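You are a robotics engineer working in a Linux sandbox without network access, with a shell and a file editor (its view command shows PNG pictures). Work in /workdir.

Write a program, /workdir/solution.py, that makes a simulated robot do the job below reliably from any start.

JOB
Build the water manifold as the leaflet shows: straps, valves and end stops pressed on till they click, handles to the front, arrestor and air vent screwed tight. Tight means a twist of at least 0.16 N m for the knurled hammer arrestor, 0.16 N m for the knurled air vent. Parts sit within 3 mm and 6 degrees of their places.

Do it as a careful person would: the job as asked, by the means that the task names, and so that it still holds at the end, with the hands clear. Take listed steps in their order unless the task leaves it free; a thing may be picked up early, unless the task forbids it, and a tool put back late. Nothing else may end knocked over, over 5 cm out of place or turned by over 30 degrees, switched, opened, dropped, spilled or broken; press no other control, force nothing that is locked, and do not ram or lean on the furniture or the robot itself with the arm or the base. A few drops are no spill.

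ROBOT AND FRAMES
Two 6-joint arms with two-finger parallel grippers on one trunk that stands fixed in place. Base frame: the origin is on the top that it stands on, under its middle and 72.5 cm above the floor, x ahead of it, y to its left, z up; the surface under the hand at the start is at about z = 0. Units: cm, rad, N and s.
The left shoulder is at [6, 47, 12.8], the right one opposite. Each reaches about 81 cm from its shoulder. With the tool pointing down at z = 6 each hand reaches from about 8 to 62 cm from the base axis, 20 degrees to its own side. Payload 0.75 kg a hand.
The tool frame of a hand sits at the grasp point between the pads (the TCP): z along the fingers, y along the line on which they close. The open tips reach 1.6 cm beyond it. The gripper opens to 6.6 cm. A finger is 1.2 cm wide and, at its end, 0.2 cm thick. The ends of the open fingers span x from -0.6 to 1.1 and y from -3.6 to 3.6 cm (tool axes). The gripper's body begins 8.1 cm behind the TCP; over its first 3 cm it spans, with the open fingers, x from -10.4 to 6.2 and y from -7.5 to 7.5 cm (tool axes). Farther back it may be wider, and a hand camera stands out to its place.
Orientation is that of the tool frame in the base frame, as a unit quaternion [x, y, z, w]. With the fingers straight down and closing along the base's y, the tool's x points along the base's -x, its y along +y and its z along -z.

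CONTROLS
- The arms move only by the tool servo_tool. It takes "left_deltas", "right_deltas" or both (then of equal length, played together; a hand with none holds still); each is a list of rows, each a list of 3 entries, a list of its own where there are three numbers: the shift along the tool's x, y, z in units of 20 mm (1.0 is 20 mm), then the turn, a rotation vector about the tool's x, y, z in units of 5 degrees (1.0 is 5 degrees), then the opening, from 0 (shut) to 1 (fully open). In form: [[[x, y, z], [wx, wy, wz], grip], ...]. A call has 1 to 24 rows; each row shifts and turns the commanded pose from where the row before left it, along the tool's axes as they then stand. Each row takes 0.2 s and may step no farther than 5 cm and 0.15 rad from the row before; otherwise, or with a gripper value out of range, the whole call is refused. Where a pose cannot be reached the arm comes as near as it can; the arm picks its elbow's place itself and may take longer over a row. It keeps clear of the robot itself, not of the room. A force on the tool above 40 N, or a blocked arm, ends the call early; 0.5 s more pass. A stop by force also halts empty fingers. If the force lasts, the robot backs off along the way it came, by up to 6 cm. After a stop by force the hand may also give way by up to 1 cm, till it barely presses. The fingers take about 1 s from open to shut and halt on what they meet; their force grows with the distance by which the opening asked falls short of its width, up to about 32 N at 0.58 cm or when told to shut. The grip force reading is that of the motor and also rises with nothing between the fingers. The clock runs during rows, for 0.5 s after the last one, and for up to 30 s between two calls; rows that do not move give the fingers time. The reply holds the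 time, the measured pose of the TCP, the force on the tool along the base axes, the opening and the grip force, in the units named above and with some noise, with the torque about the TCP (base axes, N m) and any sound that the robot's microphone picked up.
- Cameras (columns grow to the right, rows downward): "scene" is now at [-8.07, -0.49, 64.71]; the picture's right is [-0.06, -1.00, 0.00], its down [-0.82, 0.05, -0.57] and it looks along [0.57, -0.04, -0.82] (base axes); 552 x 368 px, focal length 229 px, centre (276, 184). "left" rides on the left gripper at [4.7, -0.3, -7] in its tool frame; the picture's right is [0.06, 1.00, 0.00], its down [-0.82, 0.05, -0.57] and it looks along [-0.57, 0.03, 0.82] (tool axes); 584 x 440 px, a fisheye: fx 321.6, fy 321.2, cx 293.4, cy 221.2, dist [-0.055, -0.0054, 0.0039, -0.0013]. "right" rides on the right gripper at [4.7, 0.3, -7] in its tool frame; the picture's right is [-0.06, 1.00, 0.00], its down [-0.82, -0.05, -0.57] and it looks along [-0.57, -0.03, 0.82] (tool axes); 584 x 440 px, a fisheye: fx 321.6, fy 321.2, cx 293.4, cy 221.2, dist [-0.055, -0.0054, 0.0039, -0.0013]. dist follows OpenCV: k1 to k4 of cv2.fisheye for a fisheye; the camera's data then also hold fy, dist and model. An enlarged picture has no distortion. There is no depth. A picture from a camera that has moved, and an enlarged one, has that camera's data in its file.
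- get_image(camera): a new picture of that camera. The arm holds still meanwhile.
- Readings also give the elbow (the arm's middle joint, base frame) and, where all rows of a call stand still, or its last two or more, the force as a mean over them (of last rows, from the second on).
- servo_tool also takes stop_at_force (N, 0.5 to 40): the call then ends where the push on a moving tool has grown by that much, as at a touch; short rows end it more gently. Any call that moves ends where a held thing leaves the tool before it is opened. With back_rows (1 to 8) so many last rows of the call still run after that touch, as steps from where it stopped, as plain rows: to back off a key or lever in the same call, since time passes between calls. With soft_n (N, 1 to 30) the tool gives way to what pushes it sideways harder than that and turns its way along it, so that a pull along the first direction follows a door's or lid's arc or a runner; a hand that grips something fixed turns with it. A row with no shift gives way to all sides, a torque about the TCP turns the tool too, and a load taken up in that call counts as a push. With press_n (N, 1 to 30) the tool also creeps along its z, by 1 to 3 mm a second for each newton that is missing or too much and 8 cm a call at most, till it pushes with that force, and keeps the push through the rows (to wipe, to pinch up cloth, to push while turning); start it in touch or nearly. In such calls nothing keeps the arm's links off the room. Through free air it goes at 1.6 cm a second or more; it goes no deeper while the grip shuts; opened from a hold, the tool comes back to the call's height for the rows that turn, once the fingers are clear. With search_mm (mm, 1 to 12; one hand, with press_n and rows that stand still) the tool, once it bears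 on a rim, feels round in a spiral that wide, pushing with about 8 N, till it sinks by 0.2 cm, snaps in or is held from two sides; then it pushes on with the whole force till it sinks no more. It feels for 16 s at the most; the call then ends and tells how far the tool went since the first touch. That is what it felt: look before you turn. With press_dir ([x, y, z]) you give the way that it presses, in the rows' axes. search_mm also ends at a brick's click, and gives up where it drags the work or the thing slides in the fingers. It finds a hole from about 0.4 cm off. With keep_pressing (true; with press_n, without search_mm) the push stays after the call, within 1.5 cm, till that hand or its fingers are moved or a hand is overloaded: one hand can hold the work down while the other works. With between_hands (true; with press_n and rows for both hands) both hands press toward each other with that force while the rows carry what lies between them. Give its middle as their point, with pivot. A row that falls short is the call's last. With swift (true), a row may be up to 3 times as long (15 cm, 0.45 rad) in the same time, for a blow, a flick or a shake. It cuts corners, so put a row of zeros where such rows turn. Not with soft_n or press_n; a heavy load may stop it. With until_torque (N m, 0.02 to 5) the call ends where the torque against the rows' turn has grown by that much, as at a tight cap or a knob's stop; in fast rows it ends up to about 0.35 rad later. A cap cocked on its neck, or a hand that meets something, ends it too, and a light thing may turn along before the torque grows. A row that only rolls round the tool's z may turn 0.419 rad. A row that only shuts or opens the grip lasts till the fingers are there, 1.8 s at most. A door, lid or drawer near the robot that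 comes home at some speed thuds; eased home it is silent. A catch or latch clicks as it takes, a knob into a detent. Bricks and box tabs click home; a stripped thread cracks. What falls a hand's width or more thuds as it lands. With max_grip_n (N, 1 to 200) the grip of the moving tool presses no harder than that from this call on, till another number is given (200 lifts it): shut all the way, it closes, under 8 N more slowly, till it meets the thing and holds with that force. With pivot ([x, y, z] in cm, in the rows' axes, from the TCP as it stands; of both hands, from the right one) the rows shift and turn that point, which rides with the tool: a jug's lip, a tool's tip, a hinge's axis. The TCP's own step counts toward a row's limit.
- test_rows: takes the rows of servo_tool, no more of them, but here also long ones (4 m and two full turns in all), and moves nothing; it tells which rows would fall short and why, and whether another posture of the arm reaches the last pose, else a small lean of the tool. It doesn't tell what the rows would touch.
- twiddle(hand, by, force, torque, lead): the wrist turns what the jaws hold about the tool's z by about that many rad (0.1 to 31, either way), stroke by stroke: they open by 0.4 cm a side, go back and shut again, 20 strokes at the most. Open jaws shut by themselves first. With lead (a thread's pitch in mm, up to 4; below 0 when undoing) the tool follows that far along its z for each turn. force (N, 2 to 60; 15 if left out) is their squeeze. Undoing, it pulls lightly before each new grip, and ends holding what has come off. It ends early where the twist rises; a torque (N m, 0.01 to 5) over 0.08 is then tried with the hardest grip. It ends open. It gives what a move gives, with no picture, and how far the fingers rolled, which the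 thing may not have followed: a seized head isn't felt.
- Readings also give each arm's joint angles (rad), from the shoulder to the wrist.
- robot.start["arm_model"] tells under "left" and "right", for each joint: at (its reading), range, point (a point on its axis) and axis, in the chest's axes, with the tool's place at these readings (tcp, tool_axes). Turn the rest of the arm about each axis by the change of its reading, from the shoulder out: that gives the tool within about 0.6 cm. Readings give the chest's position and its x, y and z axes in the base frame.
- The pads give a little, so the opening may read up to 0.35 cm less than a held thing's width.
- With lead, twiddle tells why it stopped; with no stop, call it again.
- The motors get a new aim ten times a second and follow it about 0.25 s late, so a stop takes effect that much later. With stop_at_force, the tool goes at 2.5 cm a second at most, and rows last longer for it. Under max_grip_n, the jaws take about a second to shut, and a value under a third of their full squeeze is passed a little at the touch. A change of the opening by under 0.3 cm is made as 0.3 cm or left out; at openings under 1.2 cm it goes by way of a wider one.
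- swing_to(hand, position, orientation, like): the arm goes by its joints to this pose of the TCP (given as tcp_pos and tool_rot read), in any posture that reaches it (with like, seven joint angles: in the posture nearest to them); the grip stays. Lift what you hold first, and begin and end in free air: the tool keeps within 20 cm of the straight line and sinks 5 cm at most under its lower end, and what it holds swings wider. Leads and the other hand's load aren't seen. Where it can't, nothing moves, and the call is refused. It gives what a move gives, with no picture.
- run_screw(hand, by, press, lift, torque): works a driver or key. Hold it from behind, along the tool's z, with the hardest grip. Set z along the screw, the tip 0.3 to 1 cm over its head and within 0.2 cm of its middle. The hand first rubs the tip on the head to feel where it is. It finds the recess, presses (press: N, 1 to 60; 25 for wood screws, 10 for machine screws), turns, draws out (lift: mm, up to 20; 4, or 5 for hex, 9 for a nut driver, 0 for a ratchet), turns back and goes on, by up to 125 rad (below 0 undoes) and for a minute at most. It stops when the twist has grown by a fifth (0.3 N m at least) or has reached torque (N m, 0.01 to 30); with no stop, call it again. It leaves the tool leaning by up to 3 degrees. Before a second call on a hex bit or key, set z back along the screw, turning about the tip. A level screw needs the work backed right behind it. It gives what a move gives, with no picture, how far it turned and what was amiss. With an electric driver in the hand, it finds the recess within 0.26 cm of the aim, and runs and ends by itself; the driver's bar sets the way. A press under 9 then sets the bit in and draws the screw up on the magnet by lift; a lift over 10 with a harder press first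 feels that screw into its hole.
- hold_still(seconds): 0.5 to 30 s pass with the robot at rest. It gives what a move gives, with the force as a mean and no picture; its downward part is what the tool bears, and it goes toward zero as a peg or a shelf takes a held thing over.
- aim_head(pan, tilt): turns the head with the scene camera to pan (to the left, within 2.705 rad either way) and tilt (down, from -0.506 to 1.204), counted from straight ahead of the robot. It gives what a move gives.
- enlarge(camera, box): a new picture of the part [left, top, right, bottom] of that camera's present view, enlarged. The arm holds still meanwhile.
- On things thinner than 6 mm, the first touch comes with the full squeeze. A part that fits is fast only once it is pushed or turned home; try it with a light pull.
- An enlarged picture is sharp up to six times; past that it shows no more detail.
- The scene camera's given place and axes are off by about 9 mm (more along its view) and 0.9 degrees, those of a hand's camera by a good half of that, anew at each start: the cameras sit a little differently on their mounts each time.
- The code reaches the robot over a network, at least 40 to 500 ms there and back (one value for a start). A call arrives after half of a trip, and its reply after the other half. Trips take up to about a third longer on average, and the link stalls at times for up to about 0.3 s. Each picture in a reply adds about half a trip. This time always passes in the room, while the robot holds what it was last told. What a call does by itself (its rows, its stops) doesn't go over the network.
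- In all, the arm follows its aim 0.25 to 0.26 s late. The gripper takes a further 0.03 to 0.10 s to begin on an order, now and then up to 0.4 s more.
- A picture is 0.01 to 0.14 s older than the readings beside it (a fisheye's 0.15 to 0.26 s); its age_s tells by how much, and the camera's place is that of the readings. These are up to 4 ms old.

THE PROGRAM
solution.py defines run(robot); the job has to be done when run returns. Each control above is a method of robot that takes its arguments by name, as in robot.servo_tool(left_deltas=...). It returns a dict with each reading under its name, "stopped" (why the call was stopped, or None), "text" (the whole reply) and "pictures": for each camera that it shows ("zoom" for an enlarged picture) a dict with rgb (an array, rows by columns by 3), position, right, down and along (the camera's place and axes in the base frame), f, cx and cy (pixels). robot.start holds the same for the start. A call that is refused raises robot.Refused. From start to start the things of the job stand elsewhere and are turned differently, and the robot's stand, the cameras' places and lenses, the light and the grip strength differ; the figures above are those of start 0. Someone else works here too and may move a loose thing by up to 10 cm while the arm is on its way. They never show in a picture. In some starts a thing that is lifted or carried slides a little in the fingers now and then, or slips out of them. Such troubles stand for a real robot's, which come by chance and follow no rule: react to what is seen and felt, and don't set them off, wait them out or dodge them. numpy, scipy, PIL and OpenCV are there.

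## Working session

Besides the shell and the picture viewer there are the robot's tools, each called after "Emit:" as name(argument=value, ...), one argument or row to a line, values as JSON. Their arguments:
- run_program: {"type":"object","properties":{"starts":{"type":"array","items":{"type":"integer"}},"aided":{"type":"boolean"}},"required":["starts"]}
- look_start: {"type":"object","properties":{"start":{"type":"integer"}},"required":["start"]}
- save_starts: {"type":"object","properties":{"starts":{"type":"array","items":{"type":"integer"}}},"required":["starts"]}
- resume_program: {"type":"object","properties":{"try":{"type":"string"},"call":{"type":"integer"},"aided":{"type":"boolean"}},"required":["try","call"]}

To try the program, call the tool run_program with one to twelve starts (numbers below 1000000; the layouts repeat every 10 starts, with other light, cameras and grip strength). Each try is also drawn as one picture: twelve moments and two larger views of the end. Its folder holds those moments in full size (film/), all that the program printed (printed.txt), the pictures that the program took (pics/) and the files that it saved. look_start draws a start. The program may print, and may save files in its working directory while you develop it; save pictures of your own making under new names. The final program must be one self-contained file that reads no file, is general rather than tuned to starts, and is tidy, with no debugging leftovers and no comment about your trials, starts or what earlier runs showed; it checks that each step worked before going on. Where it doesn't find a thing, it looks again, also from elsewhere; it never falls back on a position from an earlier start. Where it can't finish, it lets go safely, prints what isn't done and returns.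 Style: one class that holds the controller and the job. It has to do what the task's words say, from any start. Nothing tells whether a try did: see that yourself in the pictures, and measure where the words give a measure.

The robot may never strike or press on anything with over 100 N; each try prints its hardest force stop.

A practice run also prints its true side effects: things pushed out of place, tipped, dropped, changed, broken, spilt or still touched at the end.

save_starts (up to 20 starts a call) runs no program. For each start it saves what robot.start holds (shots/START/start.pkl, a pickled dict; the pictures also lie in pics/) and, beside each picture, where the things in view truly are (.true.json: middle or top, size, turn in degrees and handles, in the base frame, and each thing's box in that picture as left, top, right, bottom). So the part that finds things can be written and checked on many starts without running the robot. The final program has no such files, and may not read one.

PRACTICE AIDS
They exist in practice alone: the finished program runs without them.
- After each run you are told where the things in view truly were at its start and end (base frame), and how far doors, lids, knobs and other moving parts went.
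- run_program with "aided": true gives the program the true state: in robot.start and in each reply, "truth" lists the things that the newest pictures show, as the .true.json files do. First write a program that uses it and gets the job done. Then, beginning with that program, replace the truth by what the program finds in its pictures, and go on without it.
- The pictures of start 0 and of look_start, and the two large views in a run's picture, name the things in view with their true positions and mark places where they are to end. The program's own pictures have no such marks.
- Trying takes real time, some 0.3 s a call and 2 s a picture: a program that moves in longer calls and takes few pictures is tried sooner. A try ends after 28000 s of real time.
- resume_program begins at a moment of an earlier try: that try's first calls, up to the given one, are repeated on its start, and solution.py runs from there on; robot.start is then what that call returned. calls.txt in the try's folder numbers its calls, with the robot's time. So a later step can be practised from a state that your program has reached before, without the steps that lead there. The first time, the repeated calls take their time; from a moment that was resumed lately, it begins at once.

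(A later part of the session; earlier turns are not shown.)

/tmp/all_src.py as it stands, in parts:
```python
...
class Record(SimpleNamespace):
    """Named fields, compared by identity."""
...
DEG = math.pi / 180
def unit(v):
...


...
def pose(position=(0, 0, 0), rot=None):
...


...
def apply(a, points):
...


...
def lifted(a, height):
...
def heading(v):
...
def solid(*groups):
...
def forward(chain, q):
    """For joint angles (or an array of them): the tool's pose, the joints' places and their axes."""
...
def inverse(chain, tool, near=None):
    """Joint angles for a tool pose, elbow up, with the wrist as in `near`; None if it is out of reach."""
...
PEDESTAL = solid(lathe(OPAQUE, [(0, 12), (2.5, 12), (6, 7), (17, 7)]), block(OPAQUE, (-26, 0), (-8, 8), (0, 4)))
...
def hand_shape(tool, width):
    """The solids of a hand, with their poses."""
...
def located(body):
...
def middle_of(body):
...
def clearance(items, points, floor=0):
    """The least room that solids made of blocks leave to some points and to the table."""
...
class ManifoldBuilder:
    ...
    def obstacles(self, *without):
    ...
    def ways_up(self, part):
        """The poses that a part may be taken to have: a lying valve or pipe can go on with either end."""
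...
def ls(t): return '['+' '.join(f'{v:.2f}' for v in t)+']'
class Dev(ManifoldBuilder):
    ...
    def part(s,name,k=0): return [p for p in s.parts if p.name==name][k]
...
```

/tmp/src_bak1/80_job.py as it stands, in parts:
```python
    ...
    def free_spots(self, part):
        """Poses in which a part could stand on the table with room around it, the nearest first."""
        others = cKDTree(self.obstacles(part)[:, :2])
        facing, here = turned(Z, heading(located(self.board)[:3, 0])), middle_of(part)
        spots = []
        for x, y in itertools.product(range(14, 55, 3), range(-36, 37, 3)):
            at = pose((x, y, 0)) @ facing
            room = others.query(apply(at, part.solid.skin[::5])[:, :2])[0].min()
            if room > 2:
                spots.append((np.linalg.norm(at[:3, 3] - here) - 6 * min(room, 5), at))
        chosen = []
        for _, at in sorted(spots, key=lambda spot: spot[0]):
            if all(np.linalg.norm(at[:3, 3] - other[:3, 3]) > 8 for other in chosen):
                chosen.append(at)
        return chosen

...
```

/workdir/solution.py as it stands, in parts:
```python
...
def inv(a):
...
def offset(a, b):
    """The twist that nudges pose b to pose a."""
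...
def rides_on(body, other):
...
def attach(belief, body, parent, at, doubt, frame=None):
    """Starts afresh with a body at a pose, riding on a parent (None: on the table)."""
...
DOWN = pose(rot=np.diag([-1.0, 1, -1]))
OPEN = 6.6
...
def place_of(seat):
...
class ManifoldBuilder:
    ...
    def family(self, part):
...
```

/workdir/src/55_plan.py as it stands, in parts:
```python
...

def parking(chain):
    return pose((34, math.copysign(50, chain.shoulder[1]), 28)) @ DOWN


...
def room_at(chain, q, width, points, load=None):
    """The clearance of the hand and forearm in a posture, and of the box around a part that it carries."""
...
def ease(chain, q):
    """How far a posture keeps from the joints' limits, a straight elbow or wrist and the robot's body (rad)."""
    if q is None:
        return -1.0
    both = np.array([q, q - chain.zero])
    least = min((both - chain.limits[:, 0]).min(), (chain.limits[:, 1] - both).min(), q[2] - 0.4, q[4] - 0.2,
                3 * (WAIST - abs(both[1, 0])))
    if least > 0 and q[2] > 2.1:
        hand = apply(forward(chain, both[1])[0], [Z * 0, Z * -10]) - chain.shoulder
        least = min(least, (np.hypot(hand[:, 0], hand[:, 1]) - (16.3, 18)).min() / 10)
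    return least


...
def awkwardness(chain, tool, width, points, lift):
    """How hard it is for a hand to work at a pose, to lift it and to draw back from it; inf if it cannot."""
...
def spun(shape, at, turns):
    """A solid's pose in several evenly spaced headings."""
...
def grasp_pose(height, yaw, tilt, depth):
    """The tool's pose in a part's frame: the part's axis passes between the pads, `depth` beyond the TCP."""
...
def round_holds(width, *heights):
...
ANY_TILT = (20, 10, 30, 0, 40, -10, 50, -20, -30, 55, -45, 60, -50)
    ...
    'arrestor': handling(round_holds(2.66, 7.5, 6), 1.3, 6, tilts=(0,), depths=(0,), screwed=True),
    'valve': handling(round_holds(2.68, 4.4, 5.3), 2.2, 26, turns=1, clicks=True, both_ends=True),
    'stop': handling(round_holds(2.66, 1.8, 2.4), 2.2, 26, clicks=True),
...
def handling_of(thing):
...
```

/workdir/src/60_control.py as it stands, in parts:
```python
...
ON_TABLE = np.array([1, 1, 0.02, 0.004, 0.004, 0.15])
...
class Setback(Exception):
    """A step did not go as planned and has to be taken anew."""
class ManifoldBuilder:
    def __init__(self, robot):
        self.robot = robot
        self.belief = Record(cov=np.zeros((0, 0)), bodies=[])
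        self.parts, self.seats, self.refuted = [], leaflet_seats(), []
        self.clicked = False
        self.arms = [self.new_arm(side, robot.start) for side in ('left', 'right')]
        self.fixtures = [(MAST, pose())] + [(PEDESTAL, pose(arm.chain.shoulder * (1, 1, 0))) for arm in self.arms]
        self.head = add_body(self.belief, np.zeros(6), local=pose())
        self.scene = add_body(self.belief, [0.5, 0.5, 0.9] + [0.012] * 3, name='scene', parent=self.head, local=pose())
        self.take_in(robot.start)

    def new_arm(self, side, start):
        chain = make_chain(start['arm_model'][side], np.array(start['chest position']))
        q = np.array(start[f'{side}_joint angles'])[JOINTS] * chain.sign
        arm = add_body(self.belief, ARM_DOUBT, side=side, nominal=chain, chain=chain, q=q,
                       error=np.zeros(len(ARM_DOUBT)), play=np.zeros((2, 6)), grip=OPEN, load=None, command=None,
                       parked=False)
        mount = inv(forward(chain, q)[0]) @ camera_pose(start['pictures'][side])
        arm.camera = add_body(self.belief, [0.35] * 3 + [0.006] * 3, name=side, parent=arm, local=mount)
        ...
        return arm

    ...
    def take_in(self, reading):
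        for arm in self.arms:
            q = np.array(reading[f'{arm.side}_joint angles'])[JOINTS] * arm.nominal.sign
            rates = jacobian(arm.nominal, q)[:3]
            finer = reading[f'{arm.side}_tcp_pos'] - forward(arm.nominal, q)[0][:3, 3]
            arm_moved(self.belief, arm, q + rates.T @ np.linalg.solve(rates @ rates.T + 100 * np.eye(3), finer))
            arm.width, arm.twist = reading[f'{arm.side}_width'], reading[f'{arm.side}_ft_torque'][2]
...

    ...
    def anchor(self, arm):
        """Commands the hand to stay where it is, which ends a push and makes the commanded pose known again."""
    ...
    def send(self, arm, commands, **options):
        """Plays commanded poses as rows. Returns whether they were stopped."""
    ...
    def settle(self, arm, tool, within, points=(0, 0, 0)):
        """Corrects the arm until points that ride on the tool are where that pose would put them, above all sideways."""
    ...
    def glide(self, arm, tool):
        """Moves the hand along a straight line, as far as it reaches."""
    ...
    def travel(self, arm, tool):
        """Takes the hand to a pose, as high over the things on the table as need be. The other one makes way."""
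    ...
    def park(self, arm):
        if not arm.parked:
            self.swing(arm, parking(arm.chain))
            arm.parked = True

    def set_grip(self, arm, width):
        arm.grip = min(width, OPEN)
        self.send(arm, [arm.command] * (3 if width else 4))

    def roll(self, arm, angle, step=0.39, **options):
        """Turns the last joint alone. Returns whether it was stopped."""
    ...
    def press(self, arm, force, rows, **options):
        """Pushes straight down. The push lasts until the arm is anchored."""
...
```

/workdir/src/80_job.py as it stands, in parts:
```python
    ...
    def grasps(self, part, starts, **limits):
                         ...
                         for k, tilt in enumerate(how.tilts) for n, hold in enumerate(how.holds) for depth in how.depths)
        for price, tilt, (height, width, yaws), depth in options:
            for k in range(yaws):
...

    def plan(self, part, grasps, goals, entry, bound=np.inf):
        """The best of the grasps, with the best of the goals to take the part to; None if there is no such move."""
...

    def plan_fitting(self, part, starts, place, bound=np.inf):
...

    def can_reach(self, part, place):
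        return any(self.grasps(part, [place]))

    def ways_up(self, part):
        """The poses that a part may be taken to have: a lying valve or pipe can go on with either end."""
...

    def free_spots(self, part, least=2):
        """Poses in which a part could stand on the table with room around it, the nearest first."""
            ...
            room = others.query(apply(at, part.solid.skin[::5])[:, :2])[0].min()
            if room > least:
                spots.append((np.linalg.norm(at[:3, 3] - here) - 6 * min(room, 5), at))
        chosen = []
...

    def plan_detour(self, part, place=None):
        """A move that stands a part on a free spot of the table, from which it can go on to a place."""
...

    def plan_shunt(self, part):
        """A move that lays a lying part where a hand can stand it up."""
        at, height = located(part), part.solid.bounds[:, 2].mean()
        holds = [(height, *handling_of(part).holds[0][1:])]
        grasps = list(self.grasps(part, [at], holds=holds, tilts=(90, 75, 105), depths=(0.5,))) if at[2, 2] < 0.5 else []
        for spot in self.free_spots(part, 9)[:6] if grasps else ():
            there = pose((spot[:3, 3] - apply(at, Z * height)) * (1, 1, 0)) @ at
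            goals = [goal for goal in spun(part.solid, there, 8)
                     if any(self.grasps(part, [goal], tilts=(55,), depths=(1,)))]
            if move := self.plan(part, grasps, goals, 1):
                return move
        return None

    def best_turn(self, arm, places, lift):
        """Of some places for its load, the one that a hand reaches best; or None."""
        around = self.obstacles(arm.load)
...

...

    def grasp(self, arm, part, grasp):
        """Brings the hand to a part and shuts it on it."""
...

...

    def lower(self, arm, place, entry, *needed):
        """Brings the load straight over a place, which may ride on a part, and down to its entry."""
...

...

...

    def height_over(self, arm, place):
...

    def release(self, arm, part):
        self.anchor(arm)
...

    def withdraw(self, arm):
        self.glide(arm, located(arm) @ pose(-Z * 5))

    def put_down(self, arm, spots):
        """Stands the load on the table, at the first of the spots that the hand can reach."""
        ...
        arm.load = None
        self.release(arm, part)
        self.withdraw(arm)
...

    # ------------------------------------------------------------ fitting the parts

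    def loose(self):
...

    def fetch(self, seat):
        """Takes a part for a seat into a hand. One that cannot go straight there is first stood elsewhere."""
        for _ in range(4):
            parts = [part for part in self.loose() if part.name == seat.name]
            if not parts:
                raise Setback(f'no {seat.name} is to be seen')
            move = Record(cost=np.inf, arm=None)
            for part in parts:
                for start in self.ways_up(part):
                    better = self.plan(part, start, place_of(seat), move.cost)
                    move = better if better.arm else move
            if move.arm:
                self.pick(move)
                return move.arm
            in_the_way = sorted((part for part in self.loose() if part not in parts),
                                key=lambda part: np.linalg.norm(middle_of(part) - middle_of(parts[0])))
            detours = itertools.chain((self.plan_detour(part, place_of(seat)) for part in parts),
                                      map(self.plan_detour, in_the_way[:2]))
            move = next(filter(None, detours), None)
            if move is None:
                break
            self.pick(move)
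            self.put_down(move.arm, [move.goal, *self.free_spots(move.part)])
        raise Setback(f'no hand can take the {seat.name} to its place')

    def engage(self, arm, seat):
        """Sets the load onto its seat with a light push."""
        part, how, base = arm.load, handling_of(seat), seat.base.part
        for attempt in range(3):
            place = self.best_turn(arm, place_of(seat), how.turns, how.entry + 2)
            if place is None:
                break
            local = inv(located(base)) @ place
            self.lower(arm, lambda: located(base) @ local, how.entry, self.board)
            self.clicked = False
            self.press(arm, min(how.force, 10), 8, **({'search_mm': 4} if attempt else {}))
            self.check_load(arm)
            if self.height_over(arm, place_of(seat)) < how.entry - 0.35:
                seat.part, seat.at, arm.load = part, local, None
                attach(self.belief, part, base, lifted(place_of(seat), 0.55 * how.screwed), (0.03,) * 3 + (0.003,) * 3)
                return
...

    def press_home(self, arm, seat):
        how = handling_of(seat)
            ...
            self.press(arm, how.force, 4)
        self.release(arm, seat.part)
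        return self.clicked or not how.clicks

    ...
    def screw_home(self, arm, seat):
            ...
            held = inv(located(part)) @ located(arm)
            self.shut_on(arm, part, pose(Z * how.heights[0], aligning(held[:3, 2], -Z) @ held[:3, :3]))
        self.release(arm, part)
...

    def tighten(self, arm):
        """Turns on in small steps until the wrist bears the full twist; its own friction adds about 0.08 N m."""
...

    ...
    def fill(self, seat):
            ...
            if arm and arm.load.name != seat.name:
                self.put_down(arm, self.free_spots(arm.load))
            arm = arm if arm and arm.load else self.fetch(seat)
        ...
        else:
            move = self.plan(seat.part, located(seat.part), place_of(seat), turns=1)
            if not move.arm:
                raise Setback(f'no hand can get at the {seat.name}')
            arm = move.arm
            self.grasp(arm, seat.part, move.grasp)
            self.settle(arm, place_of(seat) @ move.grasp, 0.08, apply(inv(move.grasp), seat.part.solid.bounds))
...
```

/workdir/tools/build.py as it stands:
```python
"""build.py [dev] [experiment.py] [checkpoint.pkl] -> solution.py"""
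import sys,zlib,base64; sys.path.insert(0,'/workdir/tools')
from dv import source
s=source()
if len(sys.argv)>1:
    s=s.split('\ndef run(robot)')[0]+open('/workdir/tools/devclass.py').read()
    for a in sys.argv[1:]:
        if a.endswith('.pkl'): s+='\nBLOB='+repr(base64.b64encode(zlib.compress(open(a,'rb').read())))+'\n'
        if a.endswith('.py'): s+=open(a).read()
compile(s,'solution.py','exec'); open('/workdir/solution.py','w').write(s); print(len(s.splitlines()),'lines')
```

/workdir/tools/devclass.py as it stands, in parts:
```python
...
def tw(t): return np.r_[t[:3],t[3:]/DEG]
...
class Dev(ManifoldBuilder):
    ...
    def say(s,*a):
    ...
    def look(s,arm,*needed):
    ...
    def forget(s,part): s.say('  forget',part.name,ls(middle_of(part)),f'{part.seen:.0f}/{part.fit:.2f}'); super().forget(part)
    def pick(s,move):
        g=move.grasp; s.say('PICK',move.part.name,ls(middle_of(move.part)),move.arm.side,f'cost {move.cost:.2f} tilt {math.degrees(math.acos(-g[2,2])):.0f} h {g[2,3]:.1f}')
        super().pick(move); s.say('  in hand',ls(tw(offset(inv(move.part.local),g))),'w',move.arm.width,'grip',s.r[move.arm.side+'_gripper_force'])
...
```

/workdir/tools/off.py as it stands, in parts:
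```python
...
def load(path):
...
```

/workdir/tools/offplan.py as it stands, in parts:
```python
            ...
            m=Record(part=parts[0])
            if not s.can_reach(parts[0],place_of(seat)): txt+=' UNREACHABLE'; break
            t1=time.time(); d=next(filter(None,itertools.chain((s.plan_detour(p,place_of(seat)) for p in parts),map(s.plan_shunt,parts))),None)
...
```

```bash
cd /workdir && cat > tools/plot.py <<'E'
import numpy as np, cv2
def scatter(x,y,c,title,w=480,h=360):
    im=np.full((h,w,3),255,np.uint8); x,y,c=map(np.asarray,(x,y,c))
    n=lambda v:(v-v.min())/(np.ptp(v)+1e-9)
    col=cv2.applyColorMap((n(c)*255).astype(np.uint8)[:,None],cv2.COLORMAP_JET)[:,0]
    for a,b,k in zip(n(x),n(y),col): cv2.circle(im,(int(45+a*(w-60)),int(h-30-b*(h-55))),2,tuple(map(int,k)),-1)
    for t in np.linspace(0,1,6):
        cv2.putText(im,f'{x.min()+t*np.ptp(x):.2f}',(int(30+t*(w-60)),h-8),0,0.4,0,1); cv2.putText(im,f'{y.min()+t*np.ptp(y):.1f}',(2,int(h-26-t*(h-55))),0,0.4,0,1)
    cv2.putText(im,f'{title} c {c.min():.2f}(blue)..{c.max():.2f}(red)',(50,14),0,0.45,0,1); return im
def grid(ims,cols,out='/tmp/a.png'):
    while len(ims)%cols: ims.append(ims[0]*0)
    cv2.imwrite(out,np.vstack([np.hstack(ims[i:i+cols]) for i in range(0,len(ims),cols)]))
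E
sed -i '/matplotlib/d;/^f,a=plt/,$d' /tmp/m.py; cat >> /tmp/m.py <<'E'
from plot import *
grid([scatter(x,r,c,n) for x,c,n in [(lean,xo,'lean/xo'),(lean,rel[:,2],'lean/z'),(lean,az,'lean/az'),(az,lean,'az/lean'),(lean,yo,'lean/yo'),(lean,np.array([d[1] for d in B]),'lean/g')]],3)
E
python /tmp/m.py
```

```text
413 411 Counter({"left hand would fall short: row (row : the arm would meet the robot's body; short by cm an": 420})
```

View /tmp/a.png

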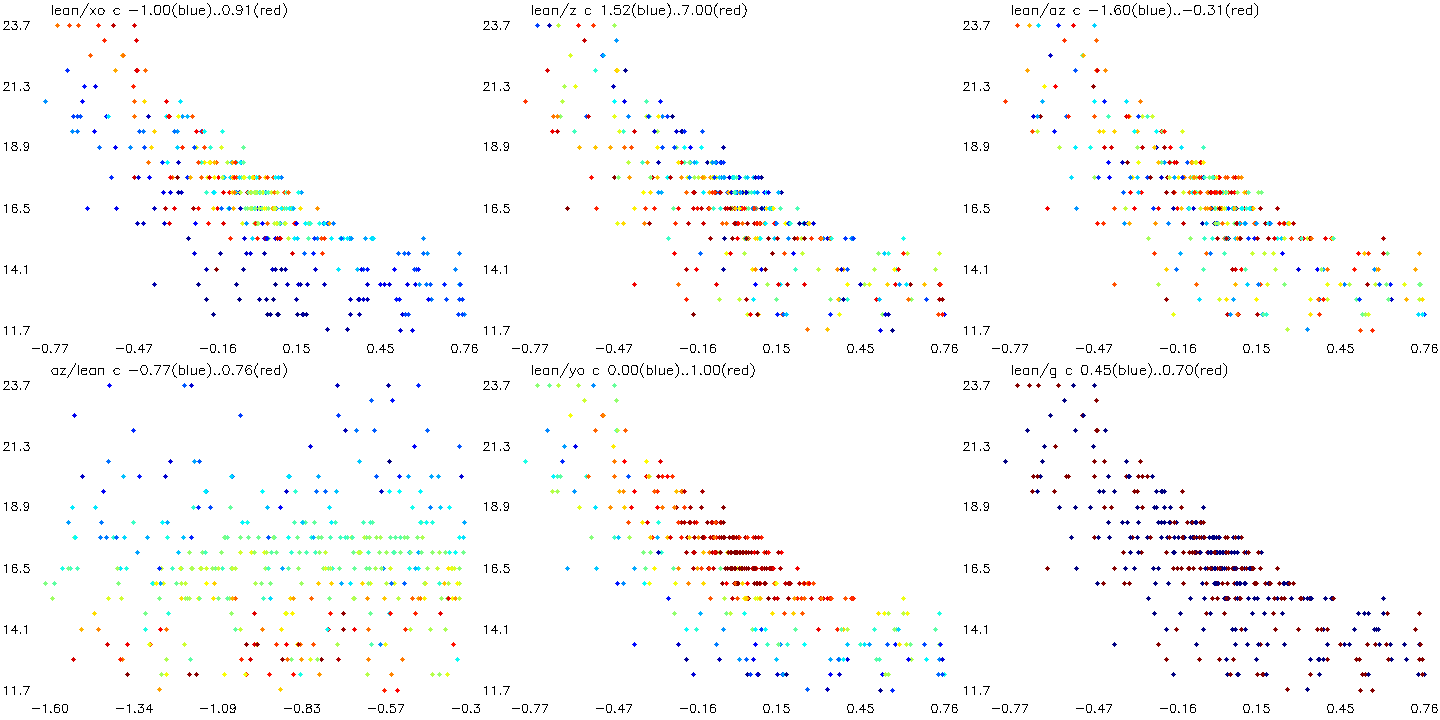

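```bash
cd /workdir && cat > /tmp/m2.py <<'E'
import sys; sys.path.insert(0,'tools')
from off import *
from plot import *
from scipy.optimize import least_squares
D,ch=pickle.load(open('/tmp/D.pkl','rb')); B=[d for d in D if d[2]]
P=np.array([d[0] for d in B]); o=ch.shoulder*(1,1,0)
def pts(p): # key points in tool frame
    a=p
    return np.array([(a[0],s*a[1],a[2]) for s in (1,-1)]+[(a[3],s*a[4],a[5]) for s in (1,-1)]+[(a[6],s*a[7],a[8]) for s in (1,-1)]+[(a[9],s*a[10],a[11]) for s in (1,-1)]+[(a[12],s*a[13],a[14]) for s in (1,-1)]+[(a[15],s*a[16],a[17]) for s in (1,-1)])
def gap(p):
    W=np.einsum('nij,kj->nki',P[:,:3,:3],pts(p))+P[:,None,:3,3]-o
    r=np.hypot(W[...,0],W[...,1]); R=np.interp(W[...,2],[0,3,6,9,12,16,20],p[18:25])
    return (r-R)
p0=np.array([2.7,7.5,-8.1,-2.7,7.5,-8.1,-11,2.6,-9.8,-11,2.6,-15,6.3,1.4,-7,0.4,2.5,1.6, 12,12,9,9,8,8,8.])
r=least_squares(lambda p:np.r_[gap(p).min(1),0.05*(p-p0)],p0,loss='soft_l1',f_scale=0.3); print(r.x[:18].reshape(-1,3),r.x[18:]); e=gap(r.x).min(1); print(np.percentile(e,[0,2,10,50,90,98,100]),np.bincount(gap(r.x).argmin(1)//2))
pts_=apply(pose(o),PEDESTAL.skin)
room=np.array([clearance(hand_shape(p,g*6.6),pts_,-np.inf) for p,g,_ in B]); print(np.percentile(room,[0,2,10,50,90,98,100]))
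rel=P[:,:3,3]-o; az=np.arctan2(rel[:,1],rel[:,0]); rad=unit(rel*(1,1,0)); lean=-(P[:,:3,2]*rad).sum(1); xo=(P[:,:3,0]*rad).sum(1)
grid([scatter(az,e,gap(r.x).argmin(1)//2,'az e'),scatter(lean,e,gap(r.x).argmin(1)//2,'lean e'),scatter(xo,room,lean,'xo room'),scatter(az,room,lean,'az room')],2)
E
python /tmp/m2.py
```

```text
[[  1.83   5.27  -4.99]
 [ -1.82   5.6   -5.89]
 [ -9.61   1.2  -11.99]
 [ -5.76   0.79 -13.08]
 [  4.21   0.   -11.02]
 [ -0.46   3.22   0.25]] [10.12 13.17 12.88 11.72 10.46 -0.8  -0.52]
[-2.04 -1.26 -0.78 -0.01  0.62  0.99  1.74] [154 101  16   1  17 122]
[-3.4  -2.19 -0.54  1.19  2.    2.    2.  ]
```

View /tmp/a.png

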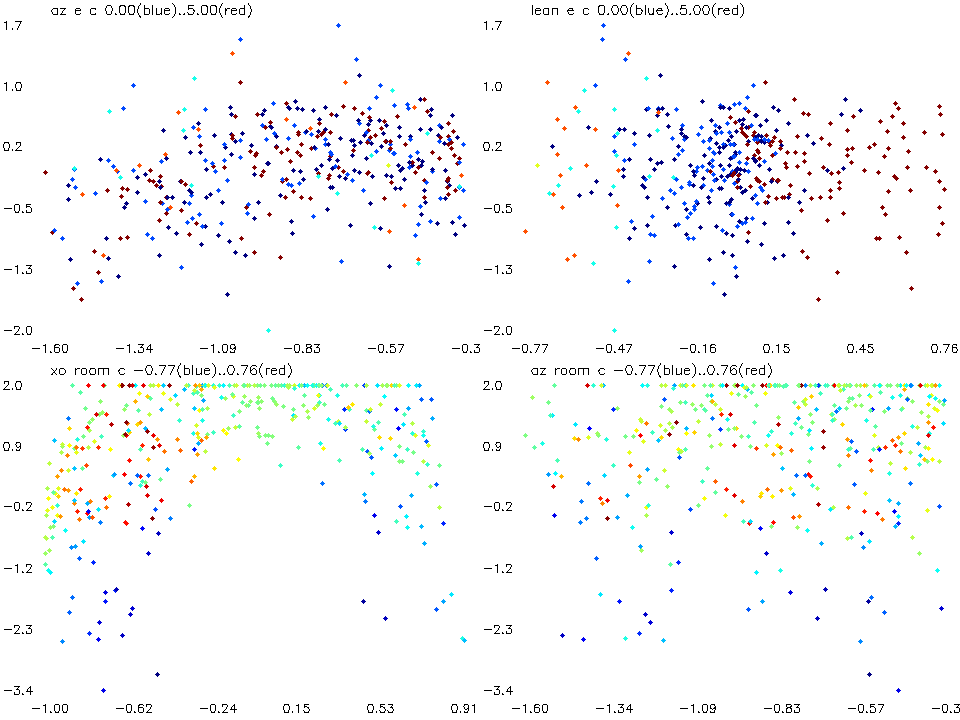

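```bash
cd /workdir && cat > tools/ed.py <<'E'
def sub(path,old,new,count=1):
    s=open(path).read(); assert s.count(old)>=1,(path,old); open(path,'w').write(s.replace(old,new,count))
def between(path,a,b,new):
    s=open(path).read(); i=s.index(a); j=s.index(b,i) if b else len(s); open(path,'w').write(s[:i]+new+s[j:])
E
python - <<'E'
import sys; sys.path.insert(0,'tools')
from ed import *
sub('src/55_plan.py',"""        hand = apply(forward(chain, both[1])[0], [Z * 0, Z * -10]) - chain.shoulder
        least = min(least, (np.hypot(hand[:, 0], hand[:, 1]) - (16.3, 18)).min() / 10)
""","""        x, y, z = (apply(forward(chain, both[1])[0], GUARD) - chain.shoulder * (1, 1, 0)).T
        least = min(least, (np.hypot(x, y) - np.interp(z, (6, 13, 17), (13.8, 11.5, 6))).min() / 10)
""")
sub('src/55_plan.py',"if least > 0 and q[2] > 2.1:","if least > 0 and q[2] > 1.9:")
sub('src/55_plan.py',"""

def parking""","""GUARD = [(x, side * y, z) for side in (1, -1)  # points of the hand that the robot keeps away from its pedestal
         for x, y, z in ((0, 3.3, 0.3), (1.8, 5.4, -5.5), (-1.8, 5.6, -5.5), (-9.6, 1.2, -12), (4.2, 1, -10))]


def parking""")
E
sed -n 1,14p src/55_plan.py
cat > /tmp/m3.py <<'E'
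import sys; sys.path.insert(0,'tools')
from off import *
D,ch=pickle.load(open('/tmp/D.pkl','rb')); B=[d for d in D if d[2]]
Q=np.array([inverse(ch,d[0]) for d in B]); print(np.percentile(Q[:,2],[0,1,50]))
pts_=apply(pose(ch.shoulder*(1,1,0)),PEDESTAL.skin)
e=np.array([ease(ch,q) for q in Q]); room=np.array([clearance(hand_shape(p,g*6.6),pts_,-np.inf) for p,g,_ in B]); print(np.percentile(e,[0,10,50,90,98,100])*10,np.sort(e[room>0.15])[-8:]*10)
def why(s,part,**lim):
    how=Record(**{**vars(handling_of(part)),**lim}); around=s.obstacles(part); R=[]
    for tilt,(h,w,yaws),depth in itertools.product(how.tilts,how.holds,how.depths):
        for k in range(yaws):
            g=grasp_pose(h,2*math.pi*k/yaws,tilt*DEG,depth); own=clearance(hand_shape(g,w+0.8),part.solid.skin,-np.inf)
            for n,st in enumerate(s.ways_up(part)):
                t=st@g; tab=clearance(hand_shape(t,w+1.4),np.zeros((0,3)))
                if tab<-0.3 or own<-0.3: continue
                for arm in s.arms:
                    qs=[inverse(arm.chain,a) for a in (t,lifted(t,3.5),t@pose(-Z*5))]
                    if any(q is None for q in qs): continue
                    e=min(ease(arm.chain,q) for q in qs); rooms=[room_at(arm.chain,q,w+1.4,around) for q in qs]
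                    R.append((min(e*3,own,min(rooms)),arm.side,n,tilt,h,depth,k,f'own {own:.2f} tab {tab:.2f} ease {e:.2f} rooms {ls(rooms)} q {ls(qs[0])}'))
    for r in sorted(R,reverse=True)[:5]: print('  ',*r[1:])
if __name__=='__main__':
  for k,name,f in ((11,'vent',lambda p:1),(14,'end stop',lambda p:middle_of(p)[1]<-35),(14,'blue valve',lambda p:middle_of(p)[1]>28 or located(p)[2,2]<0.5),(18,'blue valve',lambda p:located(p)[2,2]<0.5)):
    s=load(f'/tmp/os/cp_L_{k}.pkl')
    for a in s.arms: a.chain.zero=np.zeros(6)
    s.parts=[p for p in s.parts if p.name not in ('strap',)]
    for p in s.parts:
        if p.name==name and f(p):
            print(k,name,middle_of(p),located(p)[:3,2]); why(s,p,tilts=ANY_TILT,depths=(0.3,1))
E
python /tmp/m3.py
```

```text
# ---------------------------------------------------------------- reach and room

DOWN = pose(rot=np.diag([-1.0, 1, -1]))
OPEN = 6.6
WAIST = 1.325  # when its first joint reads more than this, an arm meets the stand
GUARD = [(x, side * y, z) for side in (1, -1)  # points of the hand that the robot keeps away from its pedestal
         for x, y, z in ((0, 3.3, 0.3), (1.8, 5.4, -5.5), (-1.8, 5.6, -5.5), (-9.6, 1.2, -12), (4.2, 1, -10))]


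def parking(chain):
    return pose((34, math.copysign(50, chain.shoulder[1]), 28)) @ DOWN

[2.28 2.33 2.65]
[-4.86 -2.17 -1.17 -0.5  -0.19  1.02] [-0.16 -0.14 -0.14  0.08  0.28  0.65  0.95  1.02]
11 vent [ 43.82 -41.15   1.8 ] [ 0.29  0.96 -0.  ]
   right 0 60 4.6 1 1 own 0.41 tab 0.42 ease 0.46 rooms [-0.11 0.66 1.76] q [0.33 0.61 1.47 -0.28 1.58 -0.94]
   right 0 60 4.6 1 2 own 0.41 tab -0.15 ease 0.19 rooms [-0.15 1.59 0.39] q [0.28 0.76 1.27 -0.19 1.82 -1.12]
   right 0 60 5.3 1 2 own 0.41 tab -0.15 ease 0.17 rooms [-0.15 2.00 0.37] q [0.29 0.77 1.24 -0.18 1.83 -1.11]
   right 0 55 4.6 1 2 own 0.40 tab -0.15 ease 0.15 rooms [-0.15 0.88 0.03] q [0.31 0.79 1.24 -0.25 1.86 -1.11]
   right 0 55 5.3 1 2 own 0.40 tab -0.15 ease 0.13 rooms [-0.15 1.25 -0.19] q [0.32 0.80 1.22 -0.24 1.87 -1.10]
14 end stop [ 19.72 -40.45   1.47] [-0.  0.  1.]
   right 0 -10 1.8 1 1 own 0.45 tab 1.14 ease 0.16 rooms [1.14 2.00 2.00] q [0.41 -0.28 2.62 0.03 0.97 0.13]
   right 0 -30 2.4 1 1 own 0.45 tab 1.68 ease 0.18 rooms [1.68 2.00 2.00] q [0.37 -0.00 2.42 0.06 1.25 0.08]
   right 0 -45 1.8 1 1 own 0.44 tab 1.01 ease 0.19 rooms [1.01 2.00 0.63] q [0.35 0.23 2.29 0.07 1.41 0.05]
   right 0 -30 1.8 1 1 own 0.44 tab 1.08 ease 0.18 rooms [1.08 2.00 2.00] q [0.37 0.02 2.42 0.06 1.22 0.07]
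   right 0 -20 2.4 0.3 2 own 0.42 tab 1.11 ease 0.16 rooms [1.11 2.00 2.00] q [0.47 -0.14 2.53 -0.02 1.10 -0.04]
14 blue valve [14.23 22.73  1.14] [ 0.29  0.96 -0.  ]
   left 0 -50 5.3 1 11 own 0.15 tab 0.43 ease 0.09 rooms [0.43 2.00 1.10] q [-0.64 -0.18 2.79 -1.22 0.71 2.24]
   left 0 60 5.3 1 23 own 0.05 tab 0.55 ease 0.05 rooms [0.55 2.00 2.00] q [-0.78 -0.24 2.73 -0.91 0.62 -1.31]
   left 0 -45 5.3 1 11 own 0.13 tab 0.43 ease 0.01 rooms [0.43 2.00 0.68] q [-0.55 -0.13 2.81 -1.33 0.79 2.44]
   left 0 60 5.3 1 0 own 0.03 tab 0.01 ease 0.21 rooms [0.01 2.00 2.00] q [-0.67 -0.07 2.60 -0.83 0.86 -1.40]
   left 0 50 5.3 1 0 own 0.01 tab 0.02 ease 0.06 rooms [0.02 2.00 2.00] q [-0.54 -0.02 2.67 -1.04 0.90 -1.09]
14 blue valve [ 7.32 31.47  3.  ] [-0. -0.  1.]
   left 0 -50 5.3 1 2 own 0.27 tab 2.00 ease 0.09 rooms [1.78 2.00 2.00] q [-1.15 0.17 2.26 -0.21 1.56 -0.18]
   left 0 -45 5.3 1 2 own 0.29 tab 2.00 ease 0.09 rooms [1.78 2.00 2.00] q [-1.16 0.10 2.30 -0.21 1.51 -0.20]
   left 0 -30 5.3 1 2 own 0.31 tab 2.00 ease 0.08 rooms [2.00 2.00 2.00] q [-1.21 -0.10 2.40 -0.17 1.35 -0.26]
   left 0 -20 5.3 1 2 own 0.29 tab 2.00 ease 0.07 rooms [2.00 2.00 2.00] q [-1.26 -0.25 2.48 -0.14 1.24 -0.32]
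   left 0 60 5.3 1 14 own 0.21 tab 2.00 ease 0.06 rooms [0.71 2.00 2.00] q [-1.14 0.28 2.21 -0.23 1.68 2.98]
18 blue valve [8.97 8.04 1.14] [ 1.    0.02 -0.  ]
   right 0 60 4.4 1 0 own -0.16 tab 0.01 ease 0.14 rooms [-0.32 1.36 2.00] q [1.28 0.77 1.20 0.65 1.16 0.92]
   left 0 60 4.4 1 0 own -0.16 tab 0.01 ease 0.27 rooms [-0.32 1.36 2.00] q [-1.23 0.56 1.60 -0.41 1.45 -1.18]
   right 0 -50 4.4 1 12 own -0.15 tab -0.10 ease 0.26 rooms [-0.39 2.00 2.00] q [1.24 0.84 1.12 0.78 1.30 -2.30]
   left 0 -50 4.4 1 12 own -0.15 tab -0.10 ease 0.44 rooms [-0.39 2.00 2.00] q [-1.18 0.60 1.59 -0.54 1.51 2.03]
   right 0 60 5.3 1 0 own 0.03 tab 0.01 ease 0.19 rooms [-0.43 1.28 2.00] q [1.26 0.78 1.18 0.65 1.17 0.91]
```

```bash
cd /workdir && python - <<'E'
import sys; sys.path.insert(0,'tools')
from ed import *
sub('src/55_plan.py',"round_holds(2.68, 4.4, 5.3)","round_holds(2.68, 4.4, 5.3, 5.7)")
between('src/80_job.py',"        for price, tilt, (height, width, yaws), depth in options:","    def plan(self","""        for (price, tilt, (height, width, count), depth), start in itertools.product(options, starts):
            yaws = np.arange(count) * 2 * math.pi / count
            if abs(start[2, 2]) < 0.5 and count > 2:
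                yaws = heading(-start[2]) + np.radians([0, 180, 10, -10, 190, 170])
            for grasp in (grasp_pose(height, yaw, tilt * DEG, depth) for yaw in yaws):
                room = clearance(hand_shape(grasp, width + 0.8), part.solid.skin, -np.inf)
                for arm in self.arms if room > 0.15 else ():
                    cost = price + max(0.4 - room, 0) + awkwardness(arm.chain, start @ grasp, width + 1.4, around, 3.5)
                    if cost < np.inf:
                        yield Record(price=price, cost=cost, arm=arm, part=part, start=start, grasp=grasp,
                                     height=height, width=width)

""")
between('src/80_job.py',"    def plan_shunt","    def best_turn",'''    def plan_shunt(self, part):
        """A move that lays a lying part where a hand can stand it up."""
        at = located(part)
        if at[2, 2] > 0.5:
            return None
        grasps = list(self.grasps(part, self.ways_up(part), tilts=(90, 75, -75, 60, -60), depths=(0.6, 1)))
        for spot in self.free_spots(part, 9)[:8] if grasps else ():
            there = pose((spot[:3, 3] - middle_of(part)) * (1, 1, 0)) @ grasps[0].start
            goals = [goal for goal in spun(part.solid, there, 12)
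                     if any(move.cost < 1.6 for move in self.grasps(part, [goal], tilts=(55, -50), depths=(1,)))]
            if move := self.plan(part, [move for move in grasps if move.start is grasps[0].start], goals, 1):
                return move
        return None

''')
sub('src/80_job.py','def free_spots(self, part, least=2):','def free_spots(self, part, ample=5):')
sub('src/80_job.py','            if room > least:\n','            if room > 2:\n')
sub('src/80_job.py','6 * min(room, 5)','6 * min(room, ample)')
E
export OMP_NUM_THREADS=1; (timeout 500 python tools/offplan.py 11 12 13 14 > /tmp/p1.txt 2>&1 &) ; timeout 500 python tools/offplan.py 16 17 18 19 > /tmp/p2.txt 2>&1; sleep 10; cat /tmp/p1.txt /tmp/p2.txt | sed 's/| bluepi.*//'
```

```text
11 21s blueba r20:1.1 | redbar r-0:0.1 | strap r10:0.9 | strap l10:1.0 | vent DETOUR(r90:0.9 1s to [ 43.58 -34.97]) DETOUR(r60:1.6 1s to [ 47. -36.]) r-0:0.0 | arrest r-0:0.0 | blueva l30:1.6 | blueva l20:0.2 | blueva l20:0.3 | blueva DETOUR(l50:2.9 1s to [17. 27.]) l20:0.2 | redval r20:0.3 | redval r-0:0.3 | endsto r20:0.4 | endsto r10:0.6 
12 13s blueba r-0:0.1 | redbar r20s:3.4 | strap DETOUR(l20:1.0 1s to [44.  0.]) r20:1.3 | strap NONE(0s) | vent r-0:0.0 | arrest r-0:0.0 | blueva l30:1.1 | blueva l20:0.1 | blueva l20:0.2 | blueva DETOUR(l50:2.5 1s to [14. 18.]) l20:0.2 | redval r20:0.4 | redval r-0:0.3 | endsto r20:0.4 | endsto r10:0.6 
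13 18s blueba r10:0.3 | redbar r-0:0.1 | strap r10:1.0 | strap l10:1.0 | vent r-0:0.0 | arrest r-0:0.0 | blueva l30:1.2 | blueva l20:0.2 | blueva l20:0.3 | blueva DETOUR(l50:2.6 1s to [14. 18.]) l20:0.2 | redval r20:0.3 | redval r-0:0.7 | endsto r20:0.4 | endsto r10:0.6 
14 20s blueba r-0:1.0 | redbar r-0:0.1 | strap r10:1.0 | strap l10:1.1 | vent r-0:0.0 | arrest r-0:0.0 | blueva l20:1.4 | blueva l20:0.6 | blueva DETOUR(l60:4.5 1s to [14. 24.]) l20:0.2 | blueva DETOUR(l-45:2.8 3s to [14. 30.]) l10:1.0 | redval r20:0.5 | redval r10:1.0 | endsto r20:0.4 | endsto r-10:1.4 
16 15s blueba r-0:0.2 | redbar r-0:0.1 | strap r10:0.9 | strap l10:1.0 | vent r-0:0.0 | arrest r-0:0.0 | blueva l20:1.6 | blueva l20:0.7 | blueva l20:0.6 | blueva DETOUR(l-45:3.0 1s to [20. 21.]) l20:0.2 | redval r10:0.3 | redval r20:0.3 | endsto r20:0.4 | endsto r10:0.6 
17 19s blueba r-0:0.1 | redbar r20s:2.5 | strap r10:1.0 | strap l10:1.3 | vent UNREACHABLE | arrest DETOUR(r50:1.6 1s to [ 32. -30.]) r-0:0.0 | blueva l35:1.3 | blueva l20:0.5 | blueva l-0:0.5 | blueva l30:0.9 | redval r30:1.4 | redval r30:1.6 | endsto r20:0.9 | endsto r10:1.7 
18 18s blueba r10:0.2 | redbar r-0:0.1 | strap r10:0.9 | strap l-0:1.0 | vent r-0:0.0 | arrest r-0:0.0 | blueva l20:1.0 | blueva l20:0.1 | blueva l10:0.3 | blueva DETOUR(l75:2.4 1s to [11.42 23.07]) DETOUR(l50:2.5 1s to [14. 24.]) l20:0.2 | redval r20:0.3 | redval r20:0.4 | endsto r20:0.4 | endsto r-0:0.6 
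19 24s blueba r-0:0.1 | redbar r20s:2.8 | strap r10:1.0 | strap l10:1.1 | vent UNREACHABLE | arrest r-0:0.0 | blueva l30:1.4 | blueva l10:0.4 | blueva DETOUR(l-45:4.1 1s to [14. 30.]) l10:0.8 | blueva MISSING | redval DETOUR(r20:1.2 3s to [ 14. -30.]) r30:1.8 | redval DETOUR(r50:2.6 2s to [ 14. -30.]) r30:0.9 | endsto r20:1.9 | endsto NONE(0s) 
```

```bash
cd /workdir && python - <<'E'
import sys; sys.path.insert(0,'tools')
from ed import *
F='src/80_job.py'
between(F,"    def can_reach","    def ways_up","")
between(F,"    def grasp(self","    def lower(",'''    def grasp(self, move):
        """Brings the hand to a part and shuts it on it."""
        arm, part = move.arm, move.part
        needed = [other for other in (part.parent, part) if other and not rides_on(other, self.board)] or [self.board]
        arm.grip, arm.span = min(move.width + 1.8, OPEN), move.width
        self.travel(arm, located(part) @ move.grasp @ pose(-Z * 5))
        self.look(arm, *needed)
        self.glide(arm, located(part) @ move.grasp)
        self.look(arm, *needed)
        self.shut_on(arm, part, move.grasp)

    def shut_on(self, arm, part, grasp):
        self.settle(arm, located(part) @ grasp, 0.12)
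        self.set_grip(arm, 0)
        if not -0.5 < arm.width - arm.span < 0.25:
            raise Setback(f'the grip missed the {part.name}')

    def pick(self, move):
        arm, part = move.arm, move.part
        if not np.allclose(move.start, located(part), atol=0.5):
            attach(self.belief, part, None, move.start, ON_TABLE * 0.3)
        self.grasp(move)
        tool, arm.origin = located(arm), located(part)
        held = inv(tool) @ located(part)
        centred = pose(-Y * apply(held, Z * move.height)[1]) @ held
        attach(self.belief, part, arm, tool @ centred, (0.1, 0.05, 0.1, 0.012, 0.02, 0.02), tool)
        arm.load = part
        self.glide(arm, lifted(tool, 4))
        self.check_load(arm)
        self.look(arm)

    def check_load(self, arm):
        if arm.load and arm.width < arm.span - 0.7:
            name = arm.load.name
            self.refuted.append(middle_of(arm.load))
            self.forget(arm.load)
            raise Setback(f'the {name} has left the fingers')

''')
between(F,"    def release(self","    def withdraw",'''    def release(self, arm):
        self.anchor(arm)
        self.set_grip(arm, max(arm.width, arm.span) + 1)

''')
between(F,"    def put_down(self","    # ------------------------------------------------------------ fitting",'''    def put_down(self, arm, *wished):
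        """Sets the load on the table: where wished, or else on a free spot, or else where it was taken from."""
        part = arm.load
        spots = (spun(part.solid, spot, 24 if handling_of(part).slim else 2) for spot in self.free_spots(part))
        options = (self.best_turn(arm, places, 3) for places in itertools.chain([wished] * len(wished), spots))
        place = next((at for at in options if at is not None), wished[0] if wished else arm.origin)
        self.lower(arm, lambda: place, 0.3)
        self.press(arm, 3, 6)
        self.check_load(arm)
        attach(self.belief, part, None, pose((located(part) - place)[:3, 3] * (1, 1, 0)) @ place, ON_TABLE * 0.3)
        arm.load = None
        self.release(arm)
        self.withdraw(arm)
        self.look(arm, part)

    def make_reachable(self, part, seat):
        """Slides the board a few cm by its back bar if a hand could hardly work straight over a seat."""
        board, bar, here = self.board, self.seats[1].part, located(self.board)
        others = cKDTree(self.obstacles(*self.family(board))[:, :2])
        rim = apply(here, board.solid.skin)[:, :2]

        def effort(shift):
            board.local = pose(shift) @ here
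            cost = min((move.cost for move in self.grasps(part, [place_of(seat)])), default=np.inf)
            board.local = here
            return cost + 0.1 * np.linalg.norm(shift)

        shifts = [np.array([x, y, 0]) for x, y in itertools.product((1.5, 2.5, 3.3, 4), (0, -1, 1))]
        shifts = [shift for shift in shifts if np.linalg.norm(self.board_shift + shift) < 4.2 and
                  others.query(rim + shift[:2])[0].min() > min(0.6, others.query(rim)[0].min() - 0.1)]
        if effort(np.zeros(3)) < 0.9 or not shifts:
            return
        shift = min(shifts, key=effort)
        move = self.plan_fitting(bar, [located(bar)], pose(shift) @ located(bar))
        if move is None or effort(shift) >= effort(np.zeros(3)):
            return
        self.grasp(move)
        arm, start, gone = move.arm, located(move.arm), np.zeros(3)
        for _ in range(int(np.linalg.norm(shift) / 0.6) + 5):
            if (shift - gone) @ unit(shift) < 0.2 or self.send(arm, [pose(unit(shift - gone) * 0.6) @ arm.command] * 2):
                break
            gone = offset(located(arm), start)[:3] * (1, 1, 0)
        self.board_shift = self.board_shift + gone
        attach(self.belief, board, None, pose(gone) @ located(board), ON_TABLE * 0.4)
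        self.release(arm)
        self.withdraw(arm)
        self.look(arm, board)

''')
between(F,"    def fetch(self","    def press_home",'''    def fetch(self, seat):
        """Takes a part for a seat into a hand. One that cannot go straight there is first set down elsewhere."""
        for _ in range(5):
            parts = [part for part in self.loose() if part.name == seat.name]
            if not parts:
                raise Setback(f'no {seat.name} is to be seen')
            if handling_of(seat).screwed:
                self.make_reachable(parts[0], seat)
            move = None
            for part in parts:
                move = self.plan_fitting(part, self.ways_up(part), place_of(seat), move.cost if move else np.inf) or move
            if move:
                self.pick(move)
                return move.arm
            in_the_way = sorted((part for part in self.loose() if part not in parts),
                                key=lambda part: np.linalg.norm(middle_of(part) - middle_of(parts[0])))
            detours = itertools.chain((self.plan_detour(part, place_of(seat)) for part in parts),
                                      map(self.plan_shunt, parts), map(self.plan_detour, in_the_way[:2]))
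            move = next(filter(None, detours), None)
            if move is None:
                break
            self.pick(move)
            self.put_down(move.arm, move.goal)
        raise Setback(f'no hand can take the {seat.name} to its place')

    def engage(self, arm, seat):
        """Sets the load onto its seat with a light push."""
        part, how, base = arm.load, handling_of(seat), seat.base.part
        for attempt in range(3):
            place = self.best_turn(arm, spun(part.solid, place_of(seat), how.turns), how.entry + 2)
            if place is None:
                break
            local = inv(located(base)) @ place
            self.lower(arm, lambda: located(base) @ local, how.entry, self.board)
            self.clicked = False
            self.press(arm, min(how.force, 10), 8, **({'search_mm': 4} if attempt else {}))
            self.check_load(arm)
            if self.height_over(arm, place_of(seat)) < how.entry - 0.35:
                seat.part, seat.at, arm.load = part, local, None
                attach(self.belief, part, base, lifted(place_of(seat), 0.55 * how.screwed), (0.03,) * 3 + (0.003,) * 3)
                return
            self.anchor(arm)
            self.glide(arm, lifted(located(arm), 3))
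        self.put_down(arm)
        raise Setback(f'the {part.name} did not go on')

''')
s=open(F).read()
s=s.replace("self.release(arm, seat.part)","self.release(arm)").replace("self.release(arm, part)","self.release(arm)")
s=s.replace("self.put_down(arm, self.free_spots(arm.load))","self.put_down(arm)")
s=s.replace("pose(Z * how.heights[0], aligning","pose(Z * how.holds[0][0], aligning")
s=s.replace("""            move = self.plan(seat.part, located(seat.part), place_of(seat), turns=1)
            if not move.arm:""","""            move = self.plan(seat.part, self.grasps(seat.part, [located(seat.part)]), [place_of(seat)], 0)
            if move is None:""").replace("self.grasp(arm, seat.part, move.grasp)","self.grasp(move)")
s=s.replace("""                for arm in self.arms:
                    if arm.load and arm.width < handling_of(arm.load).width - 0.7:
                        self.refuted.append(middle_of(arm.load))
                        self.forget(arm.load)
""","")
s=s.replace("""            if not arm.parked:
                self.anchor(arm)
                if not arm.load and not arm.grip:
                    self.set_grip(arm, max(arm.width + 1, 3))
                self.park(arm)
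""","""            if not arm.parked:
                with contextlib.suppress(Setback):
                    self.check_load(arm)
                if arm.load or arm.grip:
                    self.anchor(arm)
                else:
                    self.release(arm)
                self.park(arm)
""")
open(F,'w').write(s)
sub('src/60_control.py',"        self.clicked = False\n","        self.clicked, self.board_shift = False, np.zeros(3)\n")
sub('src/60_control.py',"grip=OPEN, load=None, command=None,\n                       parked=False)","grip=OPEN, command=None, parked=False,\n                       load=None, span=0, origin=None)")
sub('tools/devclass.py',"""tilt {math.degrees(math.acos(-g[2,2])):.0f} h {g[2,3]:.1f}')""","""tilt {math.degrees(math.atan2(-g[2,0],-g[2,2])):.0f} h {move.height} w {move.width}','flip' if not np.allclose(move.start,located(move.part),atol=0.5) else '','to',ls(move.goal[:3,3]))""")
sub('tools/devclass.py',"    def tighten(","""    def put_down(s,arm,*a):
        s.say('PUT DOWN',arm.load.name); super().put_down(arm,*a)
    def make_reachable(s,*a):
        b=located(s.board); super().make_reachable(*a); s.say('BOARD shift',ls(s.board_shift),'moved',ls(tw(offset(located(s.board),b))))
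    def tighten(""")
sub('tools/offplan.py',"            if not s.can_reach(parts[0],place_of(seat))","            if not any(s.grasps(parts[0],[place_of(seat)]))")
E
python tools/build.py dev; python -m pyflakes solution.py 2>/dev/null | head
```

```text
1971 lines
```

Emit:
run_program(
  starts=[7],
)

```text
start 7: the program ran to its end; ended at 382 s after 137 calls; force stops 0; side effects: none; picture: runs/027_start7/film.png
truly, at the start (base frame, cm): blue manifold bar middle [36.1, -4.3, 2.4], turned -90.0 degrees; blue pex pipe middle [24.4, 22.2, 4.9], turned -83.0 degrees; blue pex pipe middle [29.4, 22.8, 4.9], turned -83.0 degrees; blue pex pipe middle [34.4, 23.4, 4.9], turned -83.0 degrees; blue pex pipe middle [25.1, 17.2, 4.9], turned -83.0 degrees; red manifold bar middle [29.8, -3.5, 2.4], turned -87.0 degrees; red pex pipe middle [30.0, 17.8, 4.9], turned -83.0 degrees; red pex pipe middle [35.0, 18.5, 4.9], turned -83.0 degrees; blue shut-off valve middle [7.2, 18.7, 3.1], turned -81.0 degrees; blue shut-off valve middle [13.5, 26.0, 3.1], turned -122.0 degrees; blue shut-off valve middle [2.3, 26.4, 3.1], turned -86.0 degrees; blue shut-off valve middle [17.8, 16.8, 3.1], turned -91.0 degrees; knurled hammer arrestor middle [31.8, -30.2, 1.5], turned -101.0 degrees; red shut-off valve middle [0.5, -27.9, 3.1], turned -60.0 degrees; red shut-off valve middle [10.7, -29.6, 3.1], turned -77.0 degrees; brass end stop middle [20.4, -26.3, 1.5], turned -96.0 degrees
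truly, at the end (base frame, cm): blue manifold bar middle [27.2, -15.7, 4.9], turned 160.0 degrees; blue pex pipe middle [24.4, 22.2, 4.9], turned -83.0 degrees; blue pex pipe middle [29.4, 22.8, 4.9], turned -83.0 degrees; blue pex pipe middle [34.4, 23.4, 4.9], turned -83.0 degrees; blue pex pipe middle [25.1, 17.2, 4.9], turned -83.0 degrees; red manifold bar middle [29.8, -3.5, 2.4], turned -87.0 degrees; red pex pipe middle [30.0, 17.8, 4.9], turned -83.0 degrees; red pex pipe middle [35.0, 18.5, 4.9], turned -83.0 degrees; blue shut-off valve middle [7.2, 18.7, 3.1], turned -81.0 degrees; blue shut-off valve middle [13.5, 26.0, 3.1], turned -122.0 degrees; blue shut-off valve middle [2.3, 26.4, 3.1], turned -86.0 degrees; blue shut-off valve middle [17.8, 16.8, 3.1], turned -91.0 degrees; knurled hammer arrestor middle [31.8, -30.2, 1.5], turned -101.0 degrees; red shut-off valve middle [0.5, -27.9, 3.1], turned -60.0 degrees; red shut-off valve middle [10.7, -29.6, 3.1], turned -77.0 degrees; brass end stop middle [20.4, -26.3, 1.5], turned -96.0 degrees
blue bar: the blue bar is not home
blue bar: the arm was stopped on its way
blue bar: the blue bar is not where it was thought to be
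blue bar: the blue bar is not where it was thought to be
blue bar: the blue bar is not where it was thought to be
blue bar: the arm was stopped on its way
right hand: the arm was stopped on its way
Not done: blue bar, red bar, strap, strap, vent, arrestor, blue valve, blue valve, blue valve, blue valve, red valve, red valve, end stop, end stop, blue pipe, blue pipe, blue pipe, blue pipe, red pipe, red pipe
```

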